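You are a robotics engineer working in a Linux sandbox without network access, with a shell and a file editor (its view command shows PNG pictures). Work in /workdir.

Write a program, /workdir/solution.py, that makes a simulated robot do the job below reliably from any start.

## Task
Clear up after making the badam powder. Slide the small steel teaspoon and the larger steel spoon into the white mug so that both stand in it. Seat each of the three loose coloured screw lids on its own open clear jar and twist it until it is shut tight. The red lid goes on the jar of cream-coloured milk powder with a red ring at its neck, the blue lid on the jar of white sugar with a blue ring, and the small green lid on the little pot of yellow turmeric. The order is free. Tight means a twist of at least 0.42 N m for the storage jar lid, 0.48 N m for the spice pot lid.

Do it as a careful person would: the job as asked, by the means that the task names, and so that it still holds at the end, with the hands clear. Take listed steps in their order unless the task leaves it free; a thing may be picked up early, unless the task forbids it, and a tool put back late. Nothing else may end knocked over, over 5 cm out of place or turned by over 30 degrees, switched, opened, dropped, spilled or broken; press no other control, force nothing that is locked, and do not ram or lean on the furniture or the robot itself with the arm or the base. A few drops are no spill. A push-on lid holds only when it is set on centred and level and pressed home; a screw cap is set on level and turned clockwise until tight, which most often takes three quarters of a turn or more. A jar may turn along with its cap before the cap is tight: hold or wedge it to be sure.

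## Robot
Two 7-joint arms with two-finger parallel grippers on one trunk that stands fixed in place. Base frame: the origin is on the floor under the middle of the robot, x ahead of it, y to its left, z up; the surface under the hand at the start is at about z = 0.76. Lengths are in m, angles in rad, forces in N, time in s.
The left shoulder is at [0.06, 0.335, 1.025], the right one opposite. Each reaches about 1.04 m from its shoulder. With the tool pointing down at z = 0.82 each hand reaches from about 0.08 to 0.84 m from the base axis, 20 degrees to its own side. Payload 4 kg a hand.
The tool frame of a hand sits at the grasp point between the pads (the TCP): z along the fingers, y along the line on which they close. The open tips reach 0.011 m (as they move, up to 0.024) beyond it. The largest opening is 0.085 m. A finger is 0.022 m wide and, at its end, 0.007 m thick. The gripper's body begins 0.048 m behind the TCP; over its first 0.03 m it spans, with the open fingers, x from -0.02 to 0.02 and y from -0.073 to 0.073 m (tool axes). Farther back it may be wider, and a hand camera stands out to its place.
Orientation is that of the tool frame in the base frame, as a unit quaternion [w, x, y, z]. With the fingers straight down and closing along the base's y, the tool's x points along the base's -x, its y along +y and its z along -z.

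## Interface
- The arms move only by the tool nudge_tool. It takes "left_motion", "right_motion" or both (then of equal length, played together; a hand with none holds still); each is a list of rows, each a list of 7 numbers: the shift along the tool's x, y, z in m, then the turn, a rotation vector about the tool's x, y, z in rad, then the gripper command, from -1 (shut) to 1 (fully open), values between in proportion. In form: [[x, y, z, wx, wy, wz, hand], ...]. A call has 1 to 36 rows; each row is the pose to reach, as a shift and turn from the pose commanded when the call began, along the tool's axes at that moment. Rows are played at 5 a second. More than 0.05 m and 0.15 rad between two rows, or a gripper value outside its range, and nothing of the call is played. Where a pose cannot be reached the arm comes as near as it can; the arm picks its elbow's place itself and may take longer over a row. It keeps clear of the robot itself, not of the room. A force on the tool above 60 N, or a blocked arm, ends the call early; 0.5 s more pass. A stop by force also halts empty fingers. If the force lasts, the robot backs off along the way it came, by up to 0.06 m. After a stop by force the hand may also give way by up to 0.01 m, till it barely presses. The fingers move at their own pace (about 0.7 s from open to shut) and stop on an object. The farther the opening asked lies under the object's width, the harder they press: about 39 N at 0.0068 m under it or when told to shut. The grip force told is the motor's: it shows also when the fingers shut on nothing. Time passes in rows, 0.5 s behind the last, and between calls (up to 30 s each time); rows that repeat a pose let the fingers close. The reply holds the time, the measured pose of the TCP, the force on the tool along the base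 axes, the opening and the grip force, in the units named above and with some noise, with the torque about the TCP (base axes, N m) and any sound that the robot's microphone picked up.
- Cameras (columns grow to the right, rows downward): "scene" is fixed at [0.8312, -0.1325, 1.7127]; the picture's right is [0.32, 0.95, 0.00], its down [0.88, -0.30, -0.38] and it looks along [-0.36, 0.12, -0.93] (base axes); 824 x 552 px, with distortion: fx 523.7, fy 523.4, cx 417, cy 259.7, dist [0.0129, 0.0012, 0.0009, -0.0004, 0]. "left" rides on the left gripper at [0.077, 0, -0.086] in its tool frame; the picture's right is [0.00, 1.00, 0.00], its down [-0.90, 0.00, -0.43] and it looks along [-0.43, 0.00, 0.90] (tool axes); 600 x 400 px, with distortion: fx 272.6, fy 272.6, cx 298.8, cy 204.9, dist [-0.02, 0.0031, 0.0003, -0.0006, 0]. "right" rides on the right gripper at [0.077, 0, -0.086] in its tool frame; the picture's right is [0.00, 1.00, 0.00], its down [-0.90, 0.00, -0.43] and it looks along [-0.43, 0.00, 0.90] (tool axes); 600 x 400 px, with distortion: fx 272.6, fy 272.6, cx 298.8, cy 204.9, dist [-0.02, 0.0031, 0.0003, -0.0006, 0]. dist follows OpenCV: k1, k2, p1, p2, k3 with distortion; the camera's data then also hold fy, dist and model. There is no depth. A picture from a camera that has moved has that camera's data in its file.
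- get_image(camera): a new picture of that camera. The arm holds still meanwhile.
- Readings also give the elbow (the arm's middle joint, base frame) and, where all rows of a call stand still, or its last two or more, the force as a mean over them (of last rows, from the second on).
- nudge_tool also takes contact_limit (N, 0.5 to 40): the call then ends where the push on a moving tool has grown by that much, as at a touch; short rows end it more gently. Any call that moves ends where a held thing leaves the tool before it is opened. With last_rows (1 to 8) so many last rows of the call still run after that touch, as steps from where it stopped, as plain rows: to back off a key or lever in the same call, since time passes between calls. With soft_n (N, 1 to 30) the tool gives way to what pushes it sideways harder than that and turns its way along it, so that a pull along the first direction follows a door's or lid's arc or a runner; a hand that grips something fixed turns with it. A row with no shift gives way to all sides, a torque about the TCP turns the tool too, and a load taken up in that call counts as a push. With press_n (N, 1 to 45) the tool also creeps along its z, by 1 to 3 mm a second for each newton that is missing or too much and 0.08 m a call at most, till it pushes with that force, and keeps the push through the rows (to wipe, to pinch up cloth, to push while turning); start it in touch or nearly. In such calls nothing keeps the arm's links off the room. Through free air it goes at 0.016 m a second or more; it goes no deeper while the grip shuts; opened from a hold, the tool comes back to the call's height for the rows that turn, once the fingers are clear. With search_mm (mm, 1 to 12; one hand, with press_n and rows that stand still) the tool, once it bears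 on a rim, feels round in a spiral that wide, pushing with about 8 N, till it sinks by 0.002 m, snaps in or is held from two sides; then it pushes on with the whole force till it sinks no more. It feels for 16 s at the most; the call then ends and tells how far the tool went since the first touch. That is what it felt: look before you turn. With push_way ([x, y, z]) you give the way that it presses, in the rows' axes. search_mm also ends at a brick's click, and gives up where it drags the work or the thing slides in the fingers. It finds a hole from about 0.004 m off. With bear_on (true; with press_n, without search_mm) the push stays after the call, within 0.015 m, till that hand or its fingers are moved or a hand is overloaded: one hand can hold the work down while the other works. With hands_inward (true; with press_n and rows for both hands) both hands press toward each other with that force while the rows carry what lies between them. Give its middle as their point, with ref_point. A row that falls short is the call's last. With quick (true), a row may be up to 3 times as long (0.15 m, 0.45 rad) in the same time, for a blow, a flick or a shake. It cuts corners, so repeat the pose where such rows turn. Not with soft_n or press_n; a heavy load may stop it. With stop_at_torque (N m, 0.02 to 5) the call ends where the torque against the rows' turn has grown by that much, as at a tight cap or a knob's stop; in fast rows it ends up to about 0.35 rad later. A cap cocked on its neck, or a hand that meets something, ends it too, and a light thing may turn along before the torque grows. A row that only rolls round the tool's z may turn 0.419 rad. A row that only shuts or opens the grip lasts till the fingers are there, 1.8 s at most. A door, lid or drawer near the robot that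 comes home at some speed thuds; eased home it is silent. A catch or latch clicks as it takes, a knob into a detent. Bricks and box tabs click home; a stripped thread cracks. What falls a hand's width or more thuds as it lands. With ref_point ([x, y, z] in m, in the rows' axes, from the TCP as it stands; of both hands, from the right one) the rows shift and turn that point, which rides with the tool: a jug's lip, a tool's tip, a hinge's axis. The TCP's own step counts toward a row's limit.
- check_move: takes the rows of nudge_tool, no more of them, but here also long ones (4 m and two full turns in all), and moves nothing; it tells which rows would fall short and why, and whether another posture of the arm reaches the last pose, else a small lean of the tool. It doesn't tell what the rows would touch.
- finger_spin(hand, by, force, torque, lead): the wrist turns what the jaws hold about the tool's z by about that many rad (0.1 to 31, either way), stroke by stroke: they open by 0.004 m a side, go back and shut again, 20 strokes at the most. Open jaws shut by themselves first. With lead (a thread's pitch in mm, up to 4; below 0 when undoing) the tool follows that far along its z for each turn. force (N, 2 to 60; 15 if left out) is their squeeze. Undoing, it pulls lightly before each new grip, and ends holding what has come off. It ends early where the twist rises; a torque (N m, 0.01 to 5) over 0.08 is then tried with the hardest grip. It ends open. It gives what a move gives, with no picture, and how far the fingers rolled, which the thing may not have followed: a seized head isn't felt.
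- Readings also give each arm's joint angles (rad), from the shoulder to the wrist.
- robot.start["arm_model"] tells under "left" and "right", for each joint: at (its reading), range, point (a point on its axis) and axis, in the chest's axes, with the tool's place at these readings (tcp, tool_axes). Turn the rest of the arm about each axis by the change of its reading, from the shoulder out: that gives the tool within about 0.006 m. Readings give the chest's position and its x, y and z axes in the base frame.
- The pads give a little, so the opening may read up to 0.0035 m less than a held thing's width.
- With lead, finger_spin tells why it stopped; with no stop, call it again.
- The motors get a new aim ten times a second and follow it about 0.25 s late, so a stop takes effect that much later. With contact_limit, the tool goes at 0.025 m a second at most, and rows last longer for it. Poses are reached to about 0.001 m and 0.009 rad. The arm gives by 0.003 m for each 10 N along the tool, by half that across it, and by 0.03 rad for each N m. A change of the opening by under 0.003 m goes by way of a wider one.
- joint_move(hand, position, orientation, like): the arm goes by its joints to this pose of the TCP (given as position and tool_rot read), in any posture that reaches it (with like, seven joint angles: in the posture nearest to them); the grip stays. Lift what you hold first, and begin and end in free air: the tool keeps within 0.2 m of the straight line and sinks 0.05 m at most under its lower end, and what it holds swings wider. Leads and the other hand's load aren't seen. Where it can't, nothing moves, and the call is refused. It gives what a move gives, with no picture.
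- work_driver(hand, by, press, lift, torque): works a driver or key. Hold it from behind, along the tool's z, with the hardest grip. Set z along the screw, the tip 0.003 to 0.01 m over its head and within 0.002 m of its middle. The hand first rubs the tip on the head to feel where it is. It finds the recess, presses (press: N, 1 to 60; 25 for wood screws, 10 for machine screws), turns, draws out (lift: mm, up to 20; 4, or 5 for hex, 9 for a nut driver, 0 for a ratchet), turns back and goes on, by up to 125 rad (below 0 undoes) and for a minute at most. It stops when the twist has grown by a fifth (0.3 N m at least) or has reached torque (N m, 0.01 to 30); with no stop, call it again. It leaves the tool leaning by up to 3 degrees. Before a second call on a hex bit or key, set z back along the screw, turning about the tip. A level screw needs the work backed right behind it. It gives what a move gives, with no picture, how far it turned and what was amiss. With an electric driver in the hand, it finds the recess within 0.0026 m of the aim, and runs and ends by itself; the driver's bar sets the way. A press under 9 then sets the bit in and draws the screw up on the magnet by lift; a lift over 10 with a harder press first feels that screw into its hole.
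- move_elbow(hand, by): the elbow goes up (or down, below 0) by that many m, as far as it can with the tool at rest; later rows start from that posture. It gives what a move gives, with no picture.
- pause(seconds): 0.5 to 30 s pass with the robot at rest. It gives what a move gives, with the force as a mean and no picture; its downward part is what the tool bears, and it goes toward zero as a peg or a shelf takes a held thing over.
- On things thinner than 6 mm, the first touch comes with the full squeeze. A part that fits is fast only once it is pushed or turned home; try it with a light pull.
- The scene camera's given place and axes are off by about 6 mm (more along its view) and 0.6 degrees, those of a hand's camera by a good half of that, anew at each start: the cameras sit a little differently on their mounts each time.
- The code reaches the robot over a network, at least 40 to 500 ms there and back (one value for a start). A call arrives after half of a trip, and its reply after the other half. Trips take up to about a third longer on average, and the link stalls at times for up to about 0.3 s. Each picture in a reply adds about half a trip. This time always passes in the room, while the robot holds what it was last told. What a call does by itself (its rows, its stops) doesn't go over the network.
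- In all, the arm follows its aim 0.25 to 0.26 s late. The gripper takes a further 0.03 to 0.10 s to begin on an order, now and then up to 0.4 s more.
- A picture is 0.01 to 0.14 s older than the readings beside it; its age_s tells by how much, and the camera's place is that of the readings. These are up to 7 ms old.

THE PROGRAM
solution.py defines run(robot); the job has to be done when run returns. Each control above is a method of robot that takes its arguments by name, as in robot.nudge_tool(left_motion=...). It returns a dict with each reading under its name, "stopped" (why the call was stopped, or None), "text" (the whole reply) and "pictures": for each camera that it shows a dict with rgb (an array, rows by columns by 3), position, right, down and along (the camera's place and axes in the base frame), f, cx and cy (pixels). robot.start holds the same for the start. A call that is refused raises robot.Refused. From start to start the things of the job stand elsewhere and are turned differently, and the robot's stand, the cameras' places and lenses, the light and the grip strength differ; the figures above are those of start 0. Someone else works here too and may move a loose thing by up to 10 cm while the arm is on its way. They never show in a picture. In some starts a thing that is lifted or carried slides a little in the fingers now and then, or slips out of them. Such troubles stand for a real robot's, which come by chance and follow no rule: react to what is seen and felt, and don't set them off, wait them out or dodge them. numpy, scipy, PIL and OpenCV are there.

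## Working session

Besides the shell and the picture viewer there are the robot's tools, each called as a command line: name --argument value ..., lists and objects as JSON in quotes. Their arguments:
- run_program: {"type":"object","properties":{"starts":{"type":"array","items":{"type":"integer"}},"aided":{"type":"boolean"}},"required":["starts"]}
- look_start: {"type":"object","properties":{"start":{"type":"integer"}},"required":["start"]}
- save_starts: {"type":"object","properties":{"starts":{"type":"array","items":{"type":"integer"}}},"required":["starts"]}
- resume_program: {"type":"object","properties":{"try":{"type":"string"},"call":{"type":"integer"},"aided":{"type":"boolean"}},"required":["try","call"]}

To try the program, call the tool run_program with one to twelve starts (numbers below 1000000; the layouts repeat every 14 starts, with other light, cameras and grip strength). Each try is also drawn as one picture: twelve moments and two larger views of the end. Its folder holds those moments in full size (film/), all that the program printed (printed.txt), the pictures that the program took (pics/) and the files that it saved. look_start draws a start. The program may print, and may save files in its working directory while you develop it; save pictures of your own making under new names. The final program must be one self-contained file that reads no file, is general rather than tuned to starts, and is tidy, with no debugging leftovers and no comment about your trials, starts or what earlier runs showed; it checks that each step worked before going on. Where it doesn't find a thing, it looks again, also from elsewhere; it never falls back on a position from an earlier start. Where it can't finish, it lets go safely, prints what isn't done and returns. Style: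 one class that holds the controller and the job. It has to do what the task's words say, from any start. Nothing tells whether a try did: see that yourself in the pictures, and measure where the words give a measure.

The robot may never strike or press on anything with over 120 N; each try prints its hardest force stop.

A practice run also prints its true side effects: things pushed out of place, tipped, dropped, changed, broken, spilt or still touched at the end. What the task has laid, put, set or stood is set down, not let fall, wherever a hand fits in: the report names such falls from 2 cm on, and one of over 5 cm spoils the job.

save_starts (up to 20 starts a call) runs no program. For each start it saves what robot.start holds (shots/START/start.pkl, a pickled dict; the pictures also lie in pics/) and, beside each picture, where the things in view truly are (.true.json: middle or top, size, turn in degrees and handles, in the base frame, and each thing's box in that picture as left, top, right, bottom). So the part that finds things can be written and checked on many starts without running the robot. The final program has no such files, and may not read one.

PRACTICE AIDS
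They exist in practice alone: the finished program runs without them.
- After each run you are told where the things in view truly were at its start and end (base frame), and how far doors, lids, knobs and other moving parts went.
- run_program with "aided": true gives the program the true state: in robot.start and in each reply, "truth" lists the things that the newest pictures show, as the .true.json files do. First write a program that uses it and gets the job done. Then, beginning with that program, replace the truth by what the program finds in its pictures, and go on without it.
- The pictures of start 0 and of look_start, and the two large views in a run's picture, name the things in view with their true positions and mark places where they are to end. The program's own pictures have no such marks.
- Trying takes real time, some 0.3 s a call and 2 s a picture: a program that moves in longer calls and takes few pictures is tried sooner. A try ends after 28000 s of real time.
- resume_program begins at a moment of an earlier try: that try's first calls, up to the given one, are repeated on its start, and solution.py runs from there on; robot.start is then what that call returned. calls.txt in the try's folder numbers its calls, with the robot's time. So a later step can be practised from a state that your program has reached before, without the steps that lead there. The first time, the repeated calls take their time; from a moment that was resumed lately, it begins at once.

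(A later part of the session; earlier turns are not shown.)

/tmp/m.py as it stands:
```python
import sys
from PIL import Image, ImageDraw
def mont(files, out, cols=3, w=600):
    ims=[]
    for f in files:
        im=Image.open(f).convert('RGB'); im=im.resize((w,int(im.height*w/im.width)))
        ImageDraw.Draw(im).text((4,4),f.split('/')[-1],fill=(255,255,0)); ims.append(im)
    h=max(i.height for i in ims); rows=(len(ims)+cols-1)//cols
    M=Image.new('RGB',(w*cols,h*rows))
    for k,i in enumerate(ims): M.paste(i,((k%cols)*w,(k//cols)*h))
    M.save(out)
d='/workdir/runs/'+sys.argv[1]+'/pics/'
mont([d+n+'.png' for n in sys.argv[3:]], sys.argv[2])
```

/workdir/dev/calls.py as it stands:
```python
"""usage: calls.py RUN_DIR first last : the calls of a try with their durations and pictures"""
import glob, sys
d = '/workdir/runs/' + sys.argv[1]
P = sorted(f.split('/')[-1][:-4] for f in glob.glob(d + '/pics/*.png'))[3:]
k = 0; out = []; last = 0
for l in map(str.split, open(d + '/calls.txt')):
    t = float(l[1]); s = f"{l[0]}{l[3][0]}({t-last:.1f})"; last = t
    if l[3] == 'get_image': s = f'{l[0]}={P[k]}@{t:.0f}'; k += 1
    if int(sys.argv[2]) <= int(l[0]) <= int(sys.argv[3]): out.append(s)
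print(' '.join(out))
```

```bash
cd /workdir; python3 dev/calls.py 049_start601022 150 195; python3 dev/ends.py 049; ls runs/049_start601022/pics/*.png | sed -n '36,50p' | xargs -n1 basename | tr '\n' ' '
```

```text
150n(1.2) 151n(1.0) 152j(3.5) 153=183_scene@300 154=184_scene@303 155j(5.1) 156n(3.4) 157=187_right@311 158n(4.0) 159=189_right@315 160n(2.0) 161n(4.6) 162n(1.2) 163n(1.7) 164n(1.2) 165n(1.0) 166n(0.9) 167n(1.0) 168n(0.8) 169n(1.2) 170n(2.6) 171n(1.2) 172j(4.8) 173=205_scene@340 174j(9.2) 175=207_left@349 176j(6.6) 177=209_scene@356 178j(5.6) 179n(3.3) 180=212_left@365 181n(2.6) 182=214_left@367 183n(1.8) 184n(1.2) 185n(1.0) 186j(5.1) 187=220_scene@376 188j(9.2) 189=222_left@386 190j(4.3) 191=224_left@390 192j(4.0) 193=226_scene@394 194j(6.5) 195n(3.3)
189_right.png 205_scene.png 207_left.png 209_scene.png 212_left.png 214_left.png 220_scene.png 222_left.png 224_left.png 226_scene.png 229_right.png 231_right.png 237_scene.png 239_left.png 241_left.png 
```

View /tmp/ends.png

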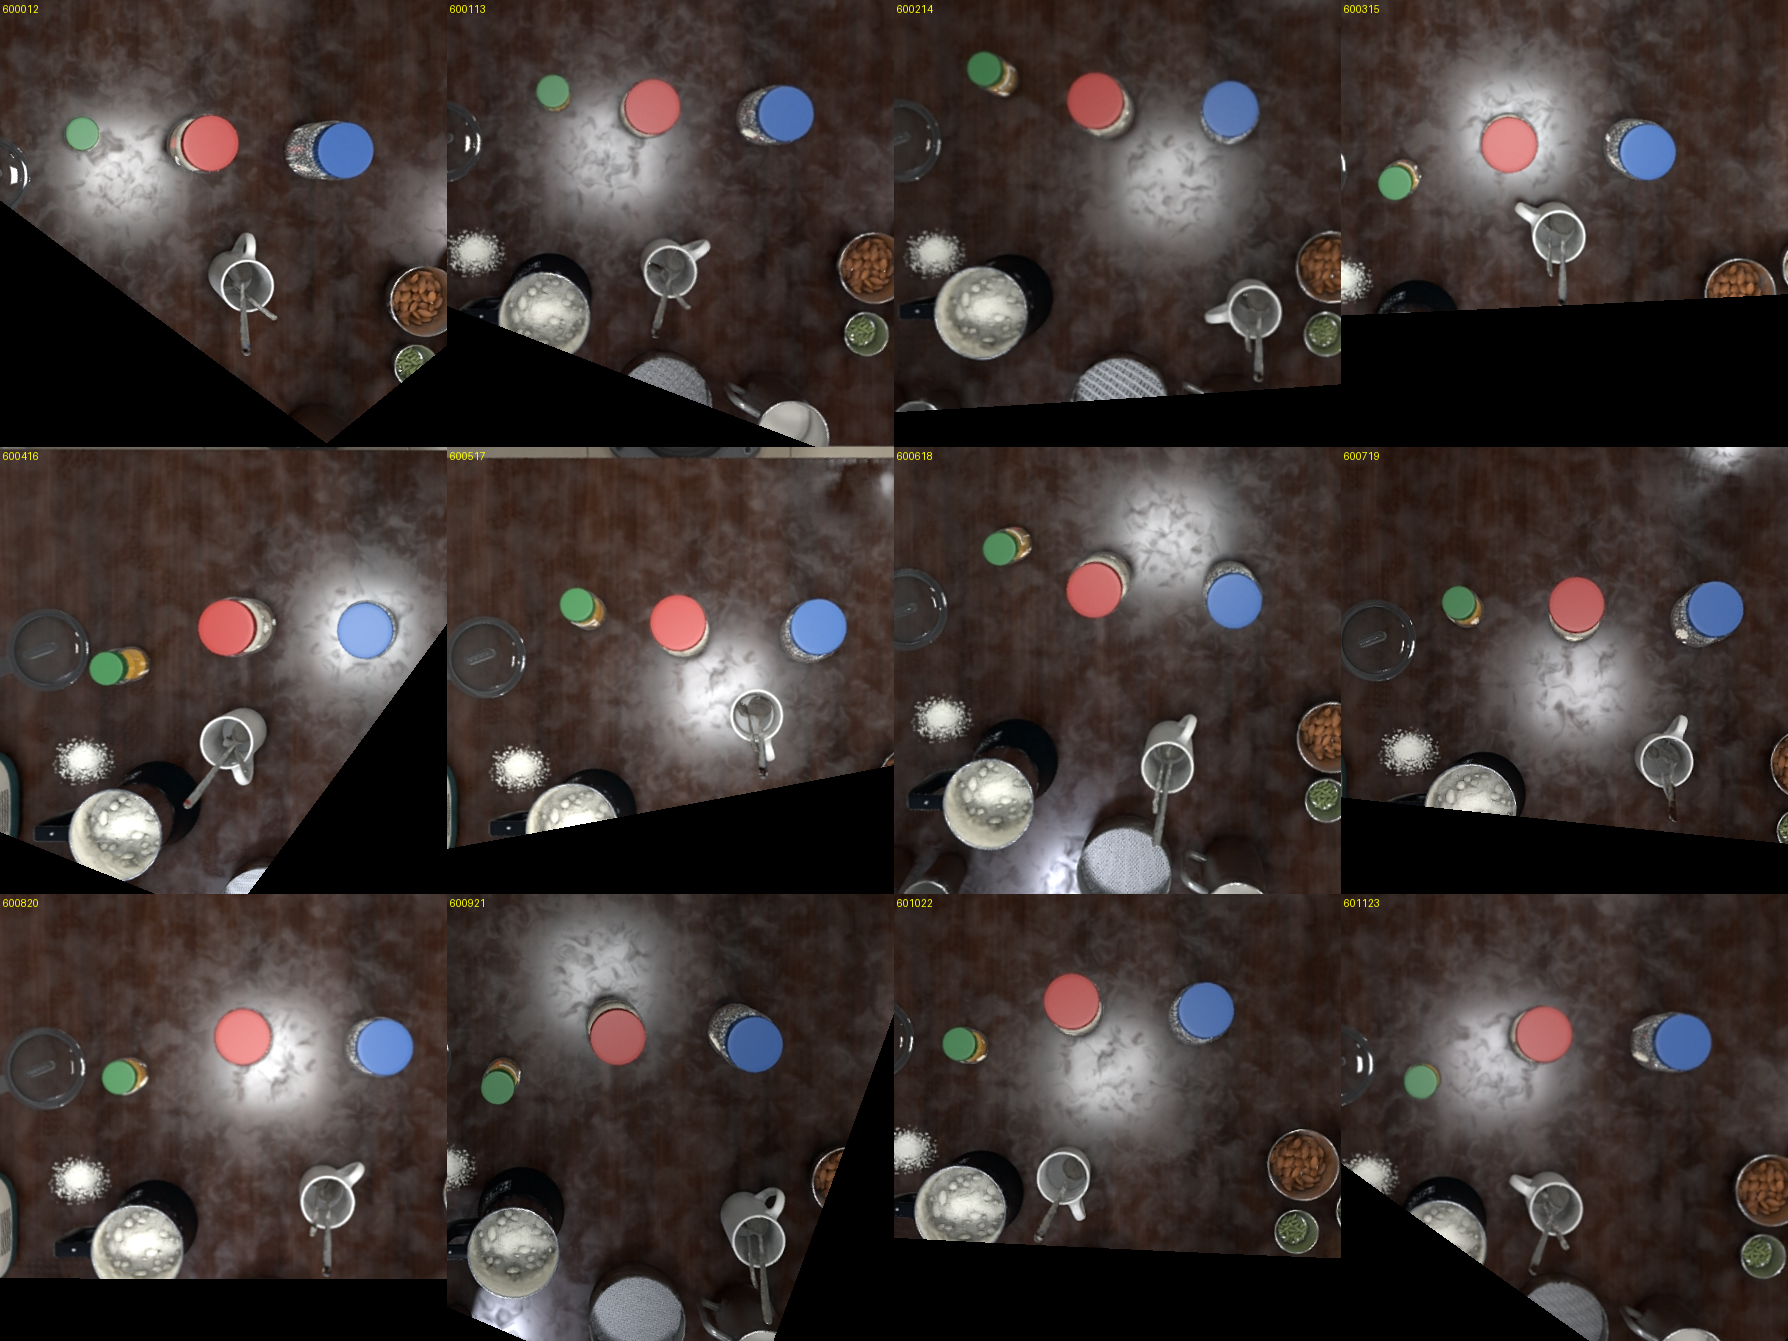

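```bash
cd /workdir; python3 /tmp/m.py 049_start601022 /tmp/a.png 184_scene 189_right 205_scene; python3 dev/calls.py 049_start600012 85 200; cat runs/049_start600012/printed.txt
```

```text
85n(1.6) 86n(1.5) 87n(0.8) 88n(1.7) 89n(0.8) 90n(3.1) 91j(3.8) 92n(1.7) 93n(0.9) 94n(1.1) 95j(4.6) 96=120_scene@204 97j(9.2) 98n(4.5) 99=124_left@218 100n(4.6) 101=126_left@222 102=127_left@223 103n(1.5) 104n(1.3) 105n(1.4) 106n(1.5) 107n(2.1) 108n(2.6) 109=135_left@233 110=136_left@234 111n(1.8) 112n(1.2) 113n(4.4) 114n(1.1) 115n(1.7) 116=143_left@244 117n(1.1) 118n(1.9) 119=146_left@247 120=147_left@247 121n(1.7) 122n(1.3) 123n(4.4) 124n(1.1) 125n(1.6) 126=154_left@258 127n(1.1) 128n(1.8) 129=157_left@261 130=158_left@261 131n(1.8) 132n(1.2) 133n(4.4) 134n(1.1) 135n(1.6) 136=165_left@271 137n(0.9) 138n(0.8) 139n(1.1) 140n(1.4) 141n(1.2) 142n(1.1) 143j(6.6) 144=173_scene@284 145j(9.0) 146n(2.3) 147=176_left@296 148n(2.5) 149=178_left@298 150n(1.6) 151n(1.4) 152n(1.6) 153n(1.6) 154=184_left@305 155j(5.7) 156n(2.4) 157n(1.4) 158n(1.2) 159n(1.7) 160n(1.0) 161n(3.1) 162j(5.2) 163n(1.5) 164n(1.1) 165j(6.7) 166=198_scene@336 167j(9.2) 168n(2.3) 169=201_left@347 170n(2.5) 171=203_left@350 172n(1.6) 173n(1.4) 174n(1.6) 175n(1.6) 176=209_left@356 177j(5.7) 178n(2.3) 179n(1.5) 180n(1.6) 181n(1.5) 182n(1.4) 183n(1.3) 184n(3.6) 185n(3.2) 186n(3.3) 187n(1.6) 188n(1.3) 189n(1.8) 190n(1.1) 191n(6.0) 192=226_left@394 193n(1.4) 194n(1.3) 195n(1.4) 196n(1.6) 197n(1.6) 198n(2.8) 199n(2.5) 200n(2.4)
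The red lid is tight: it bore a twist of 0.60 N m.
Setback: the blue lid does not seat on its jar.
Setback: the fingers do not get round the blue jar.
The blue lid is tight: it bore a twist of 0.57 N m.
The green lid is tight: it bore a twist of 0.66 N m.
```

View /tmp/a.png

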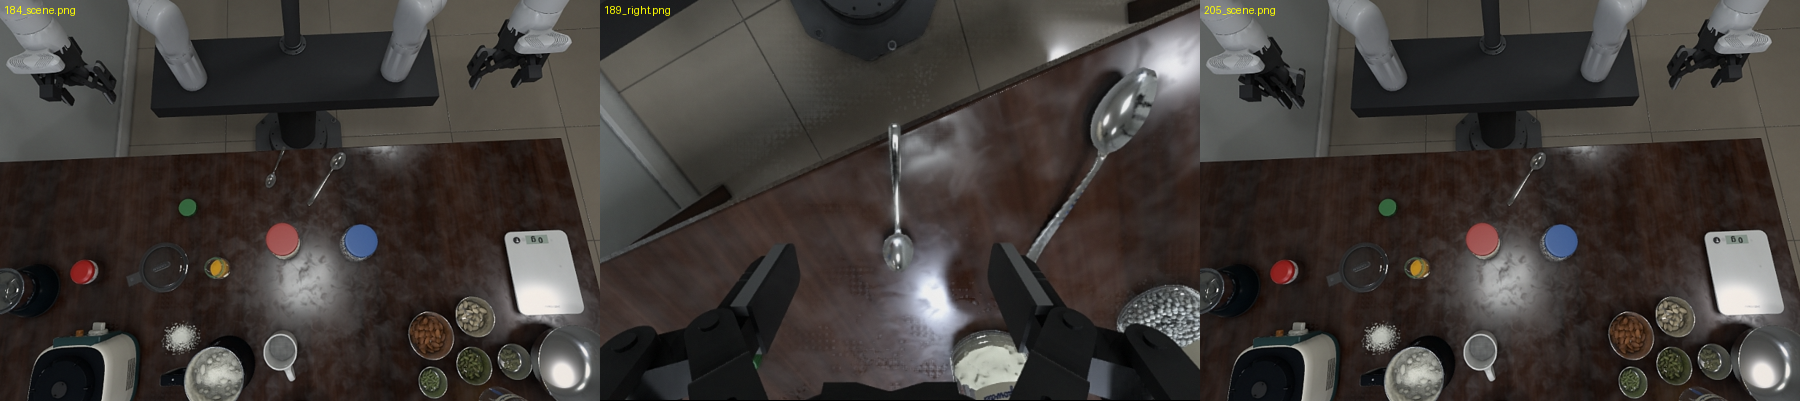

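```bash
cd /workdir; python3 /tmp/m.py 049_start600012 /tmp/a.png 126_left 135_left 143_left 146_left 165_left 173_scene 178_left 198_scene 209_left; sed -n '/def hold_jar/,/def regrip_lid/p' src/d_job.py
```

```text
    def hold_jar(self, colour, plan):
        """Pinch the jar with the free hand; if it is too wide for that, set the open fingertips against it."""
        jar = JARS[colour]
        plan.hold = self.plan_hold(colour, plan) or plan.hold
        hand, path = plan.hold.hand, plan.hold.path
        self.opening[hand] = jar.opening
        self.travel(hand, plan.hold.q[0])
        self.way_in[hand] = path
        self.move(hand, *path[:3], step=0.03)
        self.settle(hand, path[3])
        self.move(hand, path[4], contact_limit=3)
        if np.linalg.norm(self.measured(hand)[0] - path[4][:3]) > 0.014:
            raise RuntimeError(f"the fingers do not get round the {colour} jar")
        if not jar.wedged:
            self.set_grip(hand, SHUT)
            if not self.holds(hand, 2 * jar.radius - 0.007):
                raise RuntimeError(f"the fingers get no hold on the {colour} jar")

    def wedge(self, colour, plan, force):
        """Draw a wide jar by its lid into the V between the other hand's fingertips, until it bears with a force."""
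        outward = level(plan.hold.path[-1][3])
        for _ in range(5 * JARS[colour].wedged):
            pushes = [np.dot(self.state[hand + "_wrist_force"], outward) for hand in (plan.hand, plan.hold.hand)]
            missing = force - (pushes[0] - pushes[1]) / 2
            if abs(missing) < 1.2:
                break
            step = np.clip(missing * GIVE, -0.008, 0.008)
            self.move(plan.hand, shifted(self.pose(plan.hand), -step * outward), step=0.003, rest=2)

    def centre_jar(self, colour, plan):
        """Wedge a wide jar lightly, and shift it sideways for as long as it bears on one fingertip alone."""
        left = level(plan.hold.path[-1][3] + np.pi / 2)
        for _ in range(4 * JARS[colour].wedged):
            self.wedge(colour, plan, 5)
            skew = self.state[plan.hold.hand + "_wrist_torque"][2]
            if abs(skew) < 0.14:
                break
            self.move(plan.hand, shifted(self.pose(plan.hand), -0.003 * np.sign(skew) * left), rest=2)

    def twist(self, colour, plan):
        """The torque with which a hand turns a lid clockwise about its middle."""
        lever = self.aim[plan.hand][1] @ self.lid_on_tool(JARS[colour], plan.pitch)
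        torque, force = (self.state[f"{plan.hand}_wrist_{kind}"] for kind in ("torque", "force"))
        return torque[2] - np.cross(lever, force)[2]

    def turning(self, colour, plan, turns):
        """Poses that turn a hand clockwise, from where it is aimed, round the middle of the lid in it."""
        here, on_tool = self.pose(plan.hand), self.lid_on_tool(JARS[colour], plan.pitch)
        middle = here[:3] + attitude(*here[3:]) @ on_tool
        return [pose_for(middle, here[3] - turn, here[4], on_tool) for turn in turns]

    def regrip_lid(self, colour, plan, yaw):
```

View /tmp/a.png

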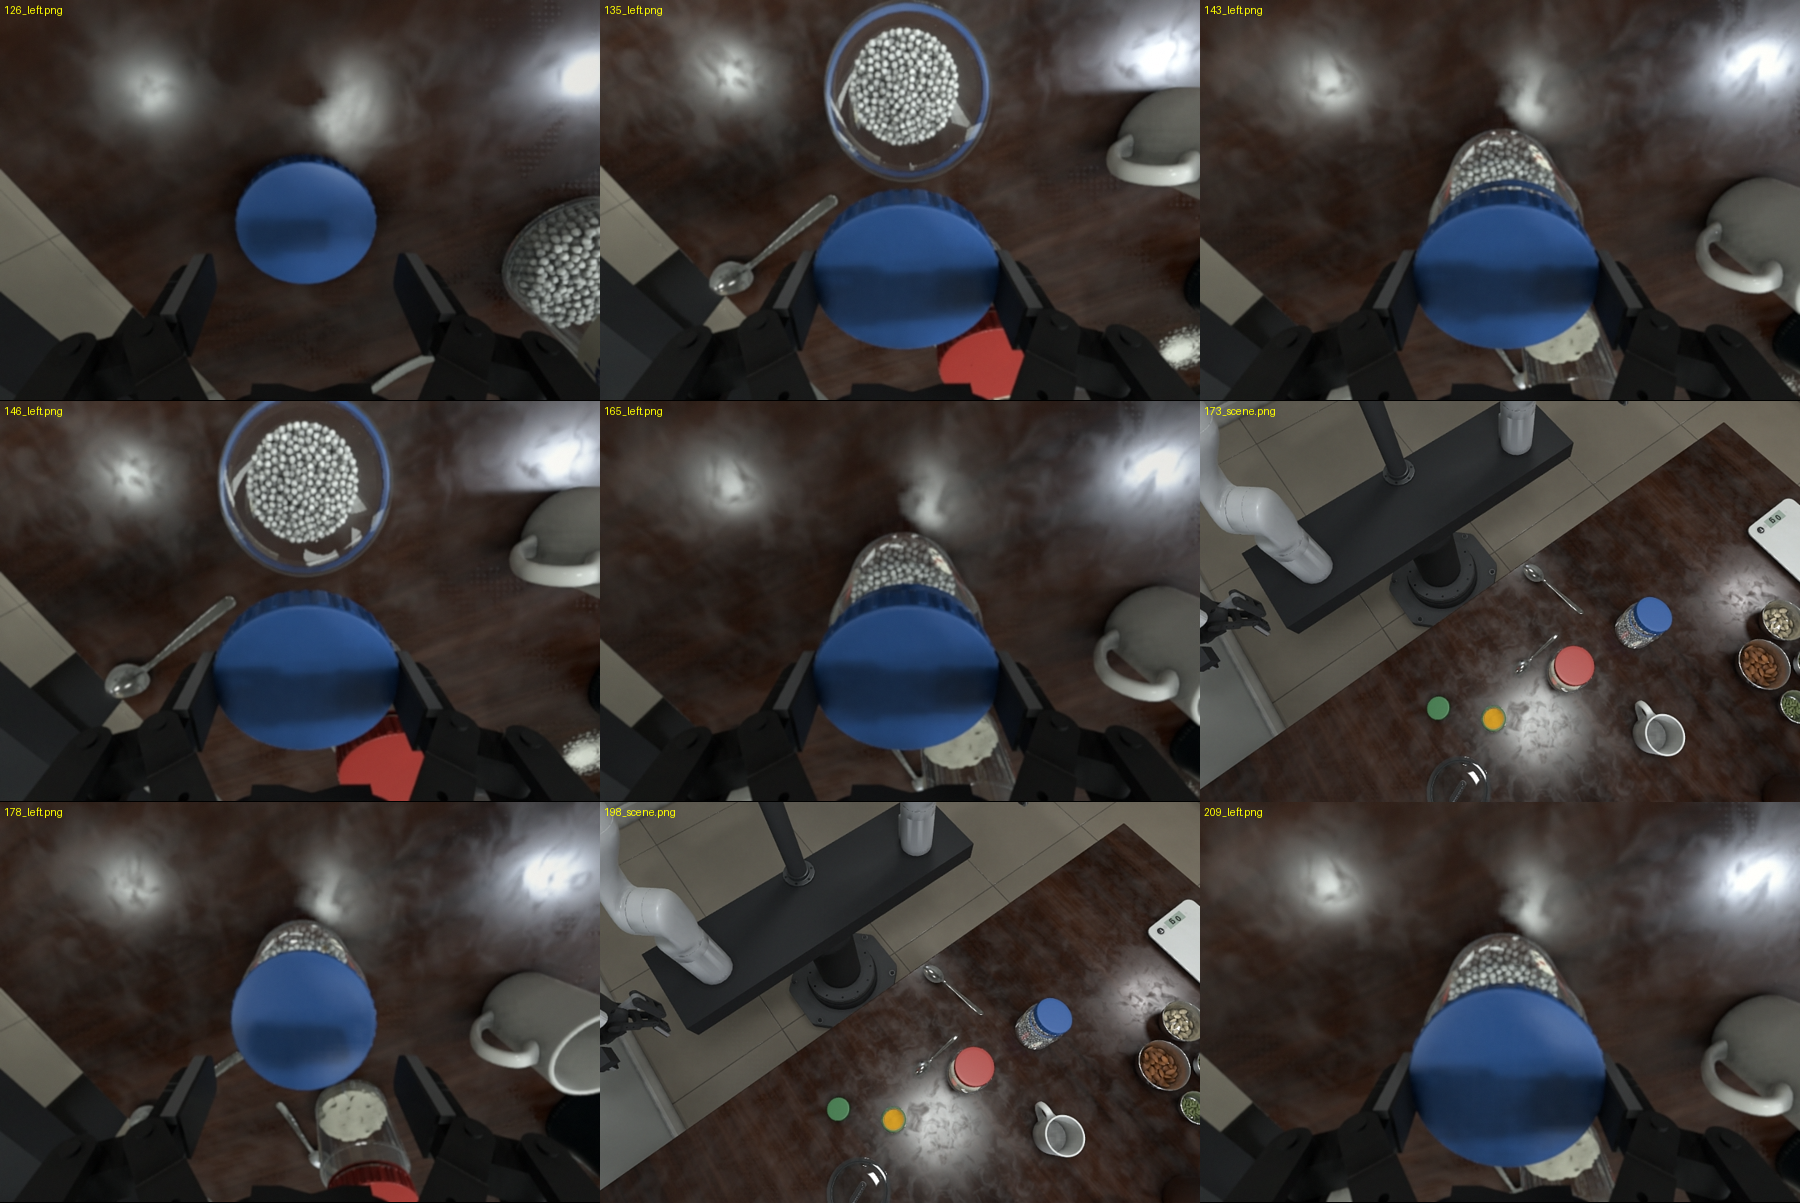

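```bash
cd /workdir; cmp solution.py final_049.py && echo same; grep -n "def " src/d_job.py; ls; ls dev
```

```text
same
3:    def still_there(self, hand, name):
9:    def reach_for(self, name, make_plan, hover):
28:    def well_inside(self):
32:    def holds(self, hand, thinnest):
35:    def carrying(self, hand):
38:    def carry_back(self, hand):
48:    def set_down(self, hand):
53:    def release(self, hand):
61:    def lid_on_tool(jar, pitch):
66:    def seat_point(self, colour):
70:    def plan_capping(self, hand, colour, pitches, holding=False):
101:    def plan_hold(self, colour, capping):
119:    def plan_lid(self, name):
128:    def grip_lid(self, hand, name, yaw, pitch):
147:    def lift_lid(self, hand, colour, height):
156:    def plan_turning_over(self, hand, name):
175:    def turn_over(self, colour):
193:    def find_jar(self, colour, plan):
207:    def hook_lid(self, colour, plan):
225:    def seated(self, colour, plan):
238:    def seat_lid(self, colour, plan):
250:    def pressing(self, hand, force):
254:    def hold_jar(self, colour, plan):
272:    def wedge(self, colour, plan, force):
283:    def centre_jar(self, colour, plan):
293:    def twist(self, colour, plan):
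299:    def turning(self, colour, plan, turns):
305:    def regrip_lid(self, colour, plan, yaw):
316:    def turn_stroke(self, colour, plan):
326:    def screw_lid(self, colour, plan):
334:    def tighten_lid(self, colour, plan):
358:    def release_jar(self, colour, plan):
368:    def close_jar(self, colour):
385:    def plan_shift(self, name, goal):
401:    def shift_jar(self, colour, goal):
416:    def spoon_grip(self, name, hold):
427:    def spoon_on_tool(name, hold):
434:    def plan_pinch(self, hand, name, alongs, width, leans, askews):
445:    def standing_path(self, tip, aside, yaw, pitch):
453:    def plan_standing(self, name, hold):
463:    def plan_spoon(self, name):
477:    def tried_here(self, name):
481:    def plan_any_hold(self, name):
496:    def take_spoon(self, name, make_plan):
498:        def plan_and_note(name):
524:    def lift_spoon(self, hand, name):
537:    def keeps_spoon(self, hand, name):
551:    def lay_aside(self, name):
572:    def make_room(self, name):
585:    def slide_in(self, name, hold):
615:    def stand_spoon(self, name):
634:    def let_go(self):
643:    def set_aside(self):
647:    def attempt(self, job):
661:    def work(self):
685:def run(robot):
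__pycache__
dev
final_040.py
final_043.py
final_049.py
pics
runs
shots
show_truth.py
solution.py
src
src_bak1
src_bak2
src_bak3
src_bak4
src_bak5
src_bak6
src_bak7
src_bak8
src_flat
src_v1
start0
aided.py
base.py
build.sh
calls.py
cam.py
carries.py
cast.py
displace.py
dropped.py
dropped2.py
dropped3.py
e1.py
e2.py
e3.py
e4.py
e5.py
e6.py
e7.py
e8.py
ed.py
edge.py
edge2.py
ends.py
exp_along.py
flipplan.py
jarturn.py
kin.py
lidslides.py
logged.py
mkresume.py
mont.py
moves.py
mugcrop.py
mugfeat.py
mugfeat2.py
mugtest.py
offline.py
ortho.py
peaks2.py
picof.py
replay.py
resume.py
ringdata.py
ringeval.py
rs_fail044.py
seg.sh
show.sh
slides.py
slidestat.py
spoonreg.py
spoontrack.py
summ.py
t154.py
tflat.py
tsq.py
updown.py
vis.py
visreg.py
visrep.py
w1.py
w2.py
why.py
x1.py
x2.py
x3.py
y1.py
y2.py
y3.py
z1.py
```

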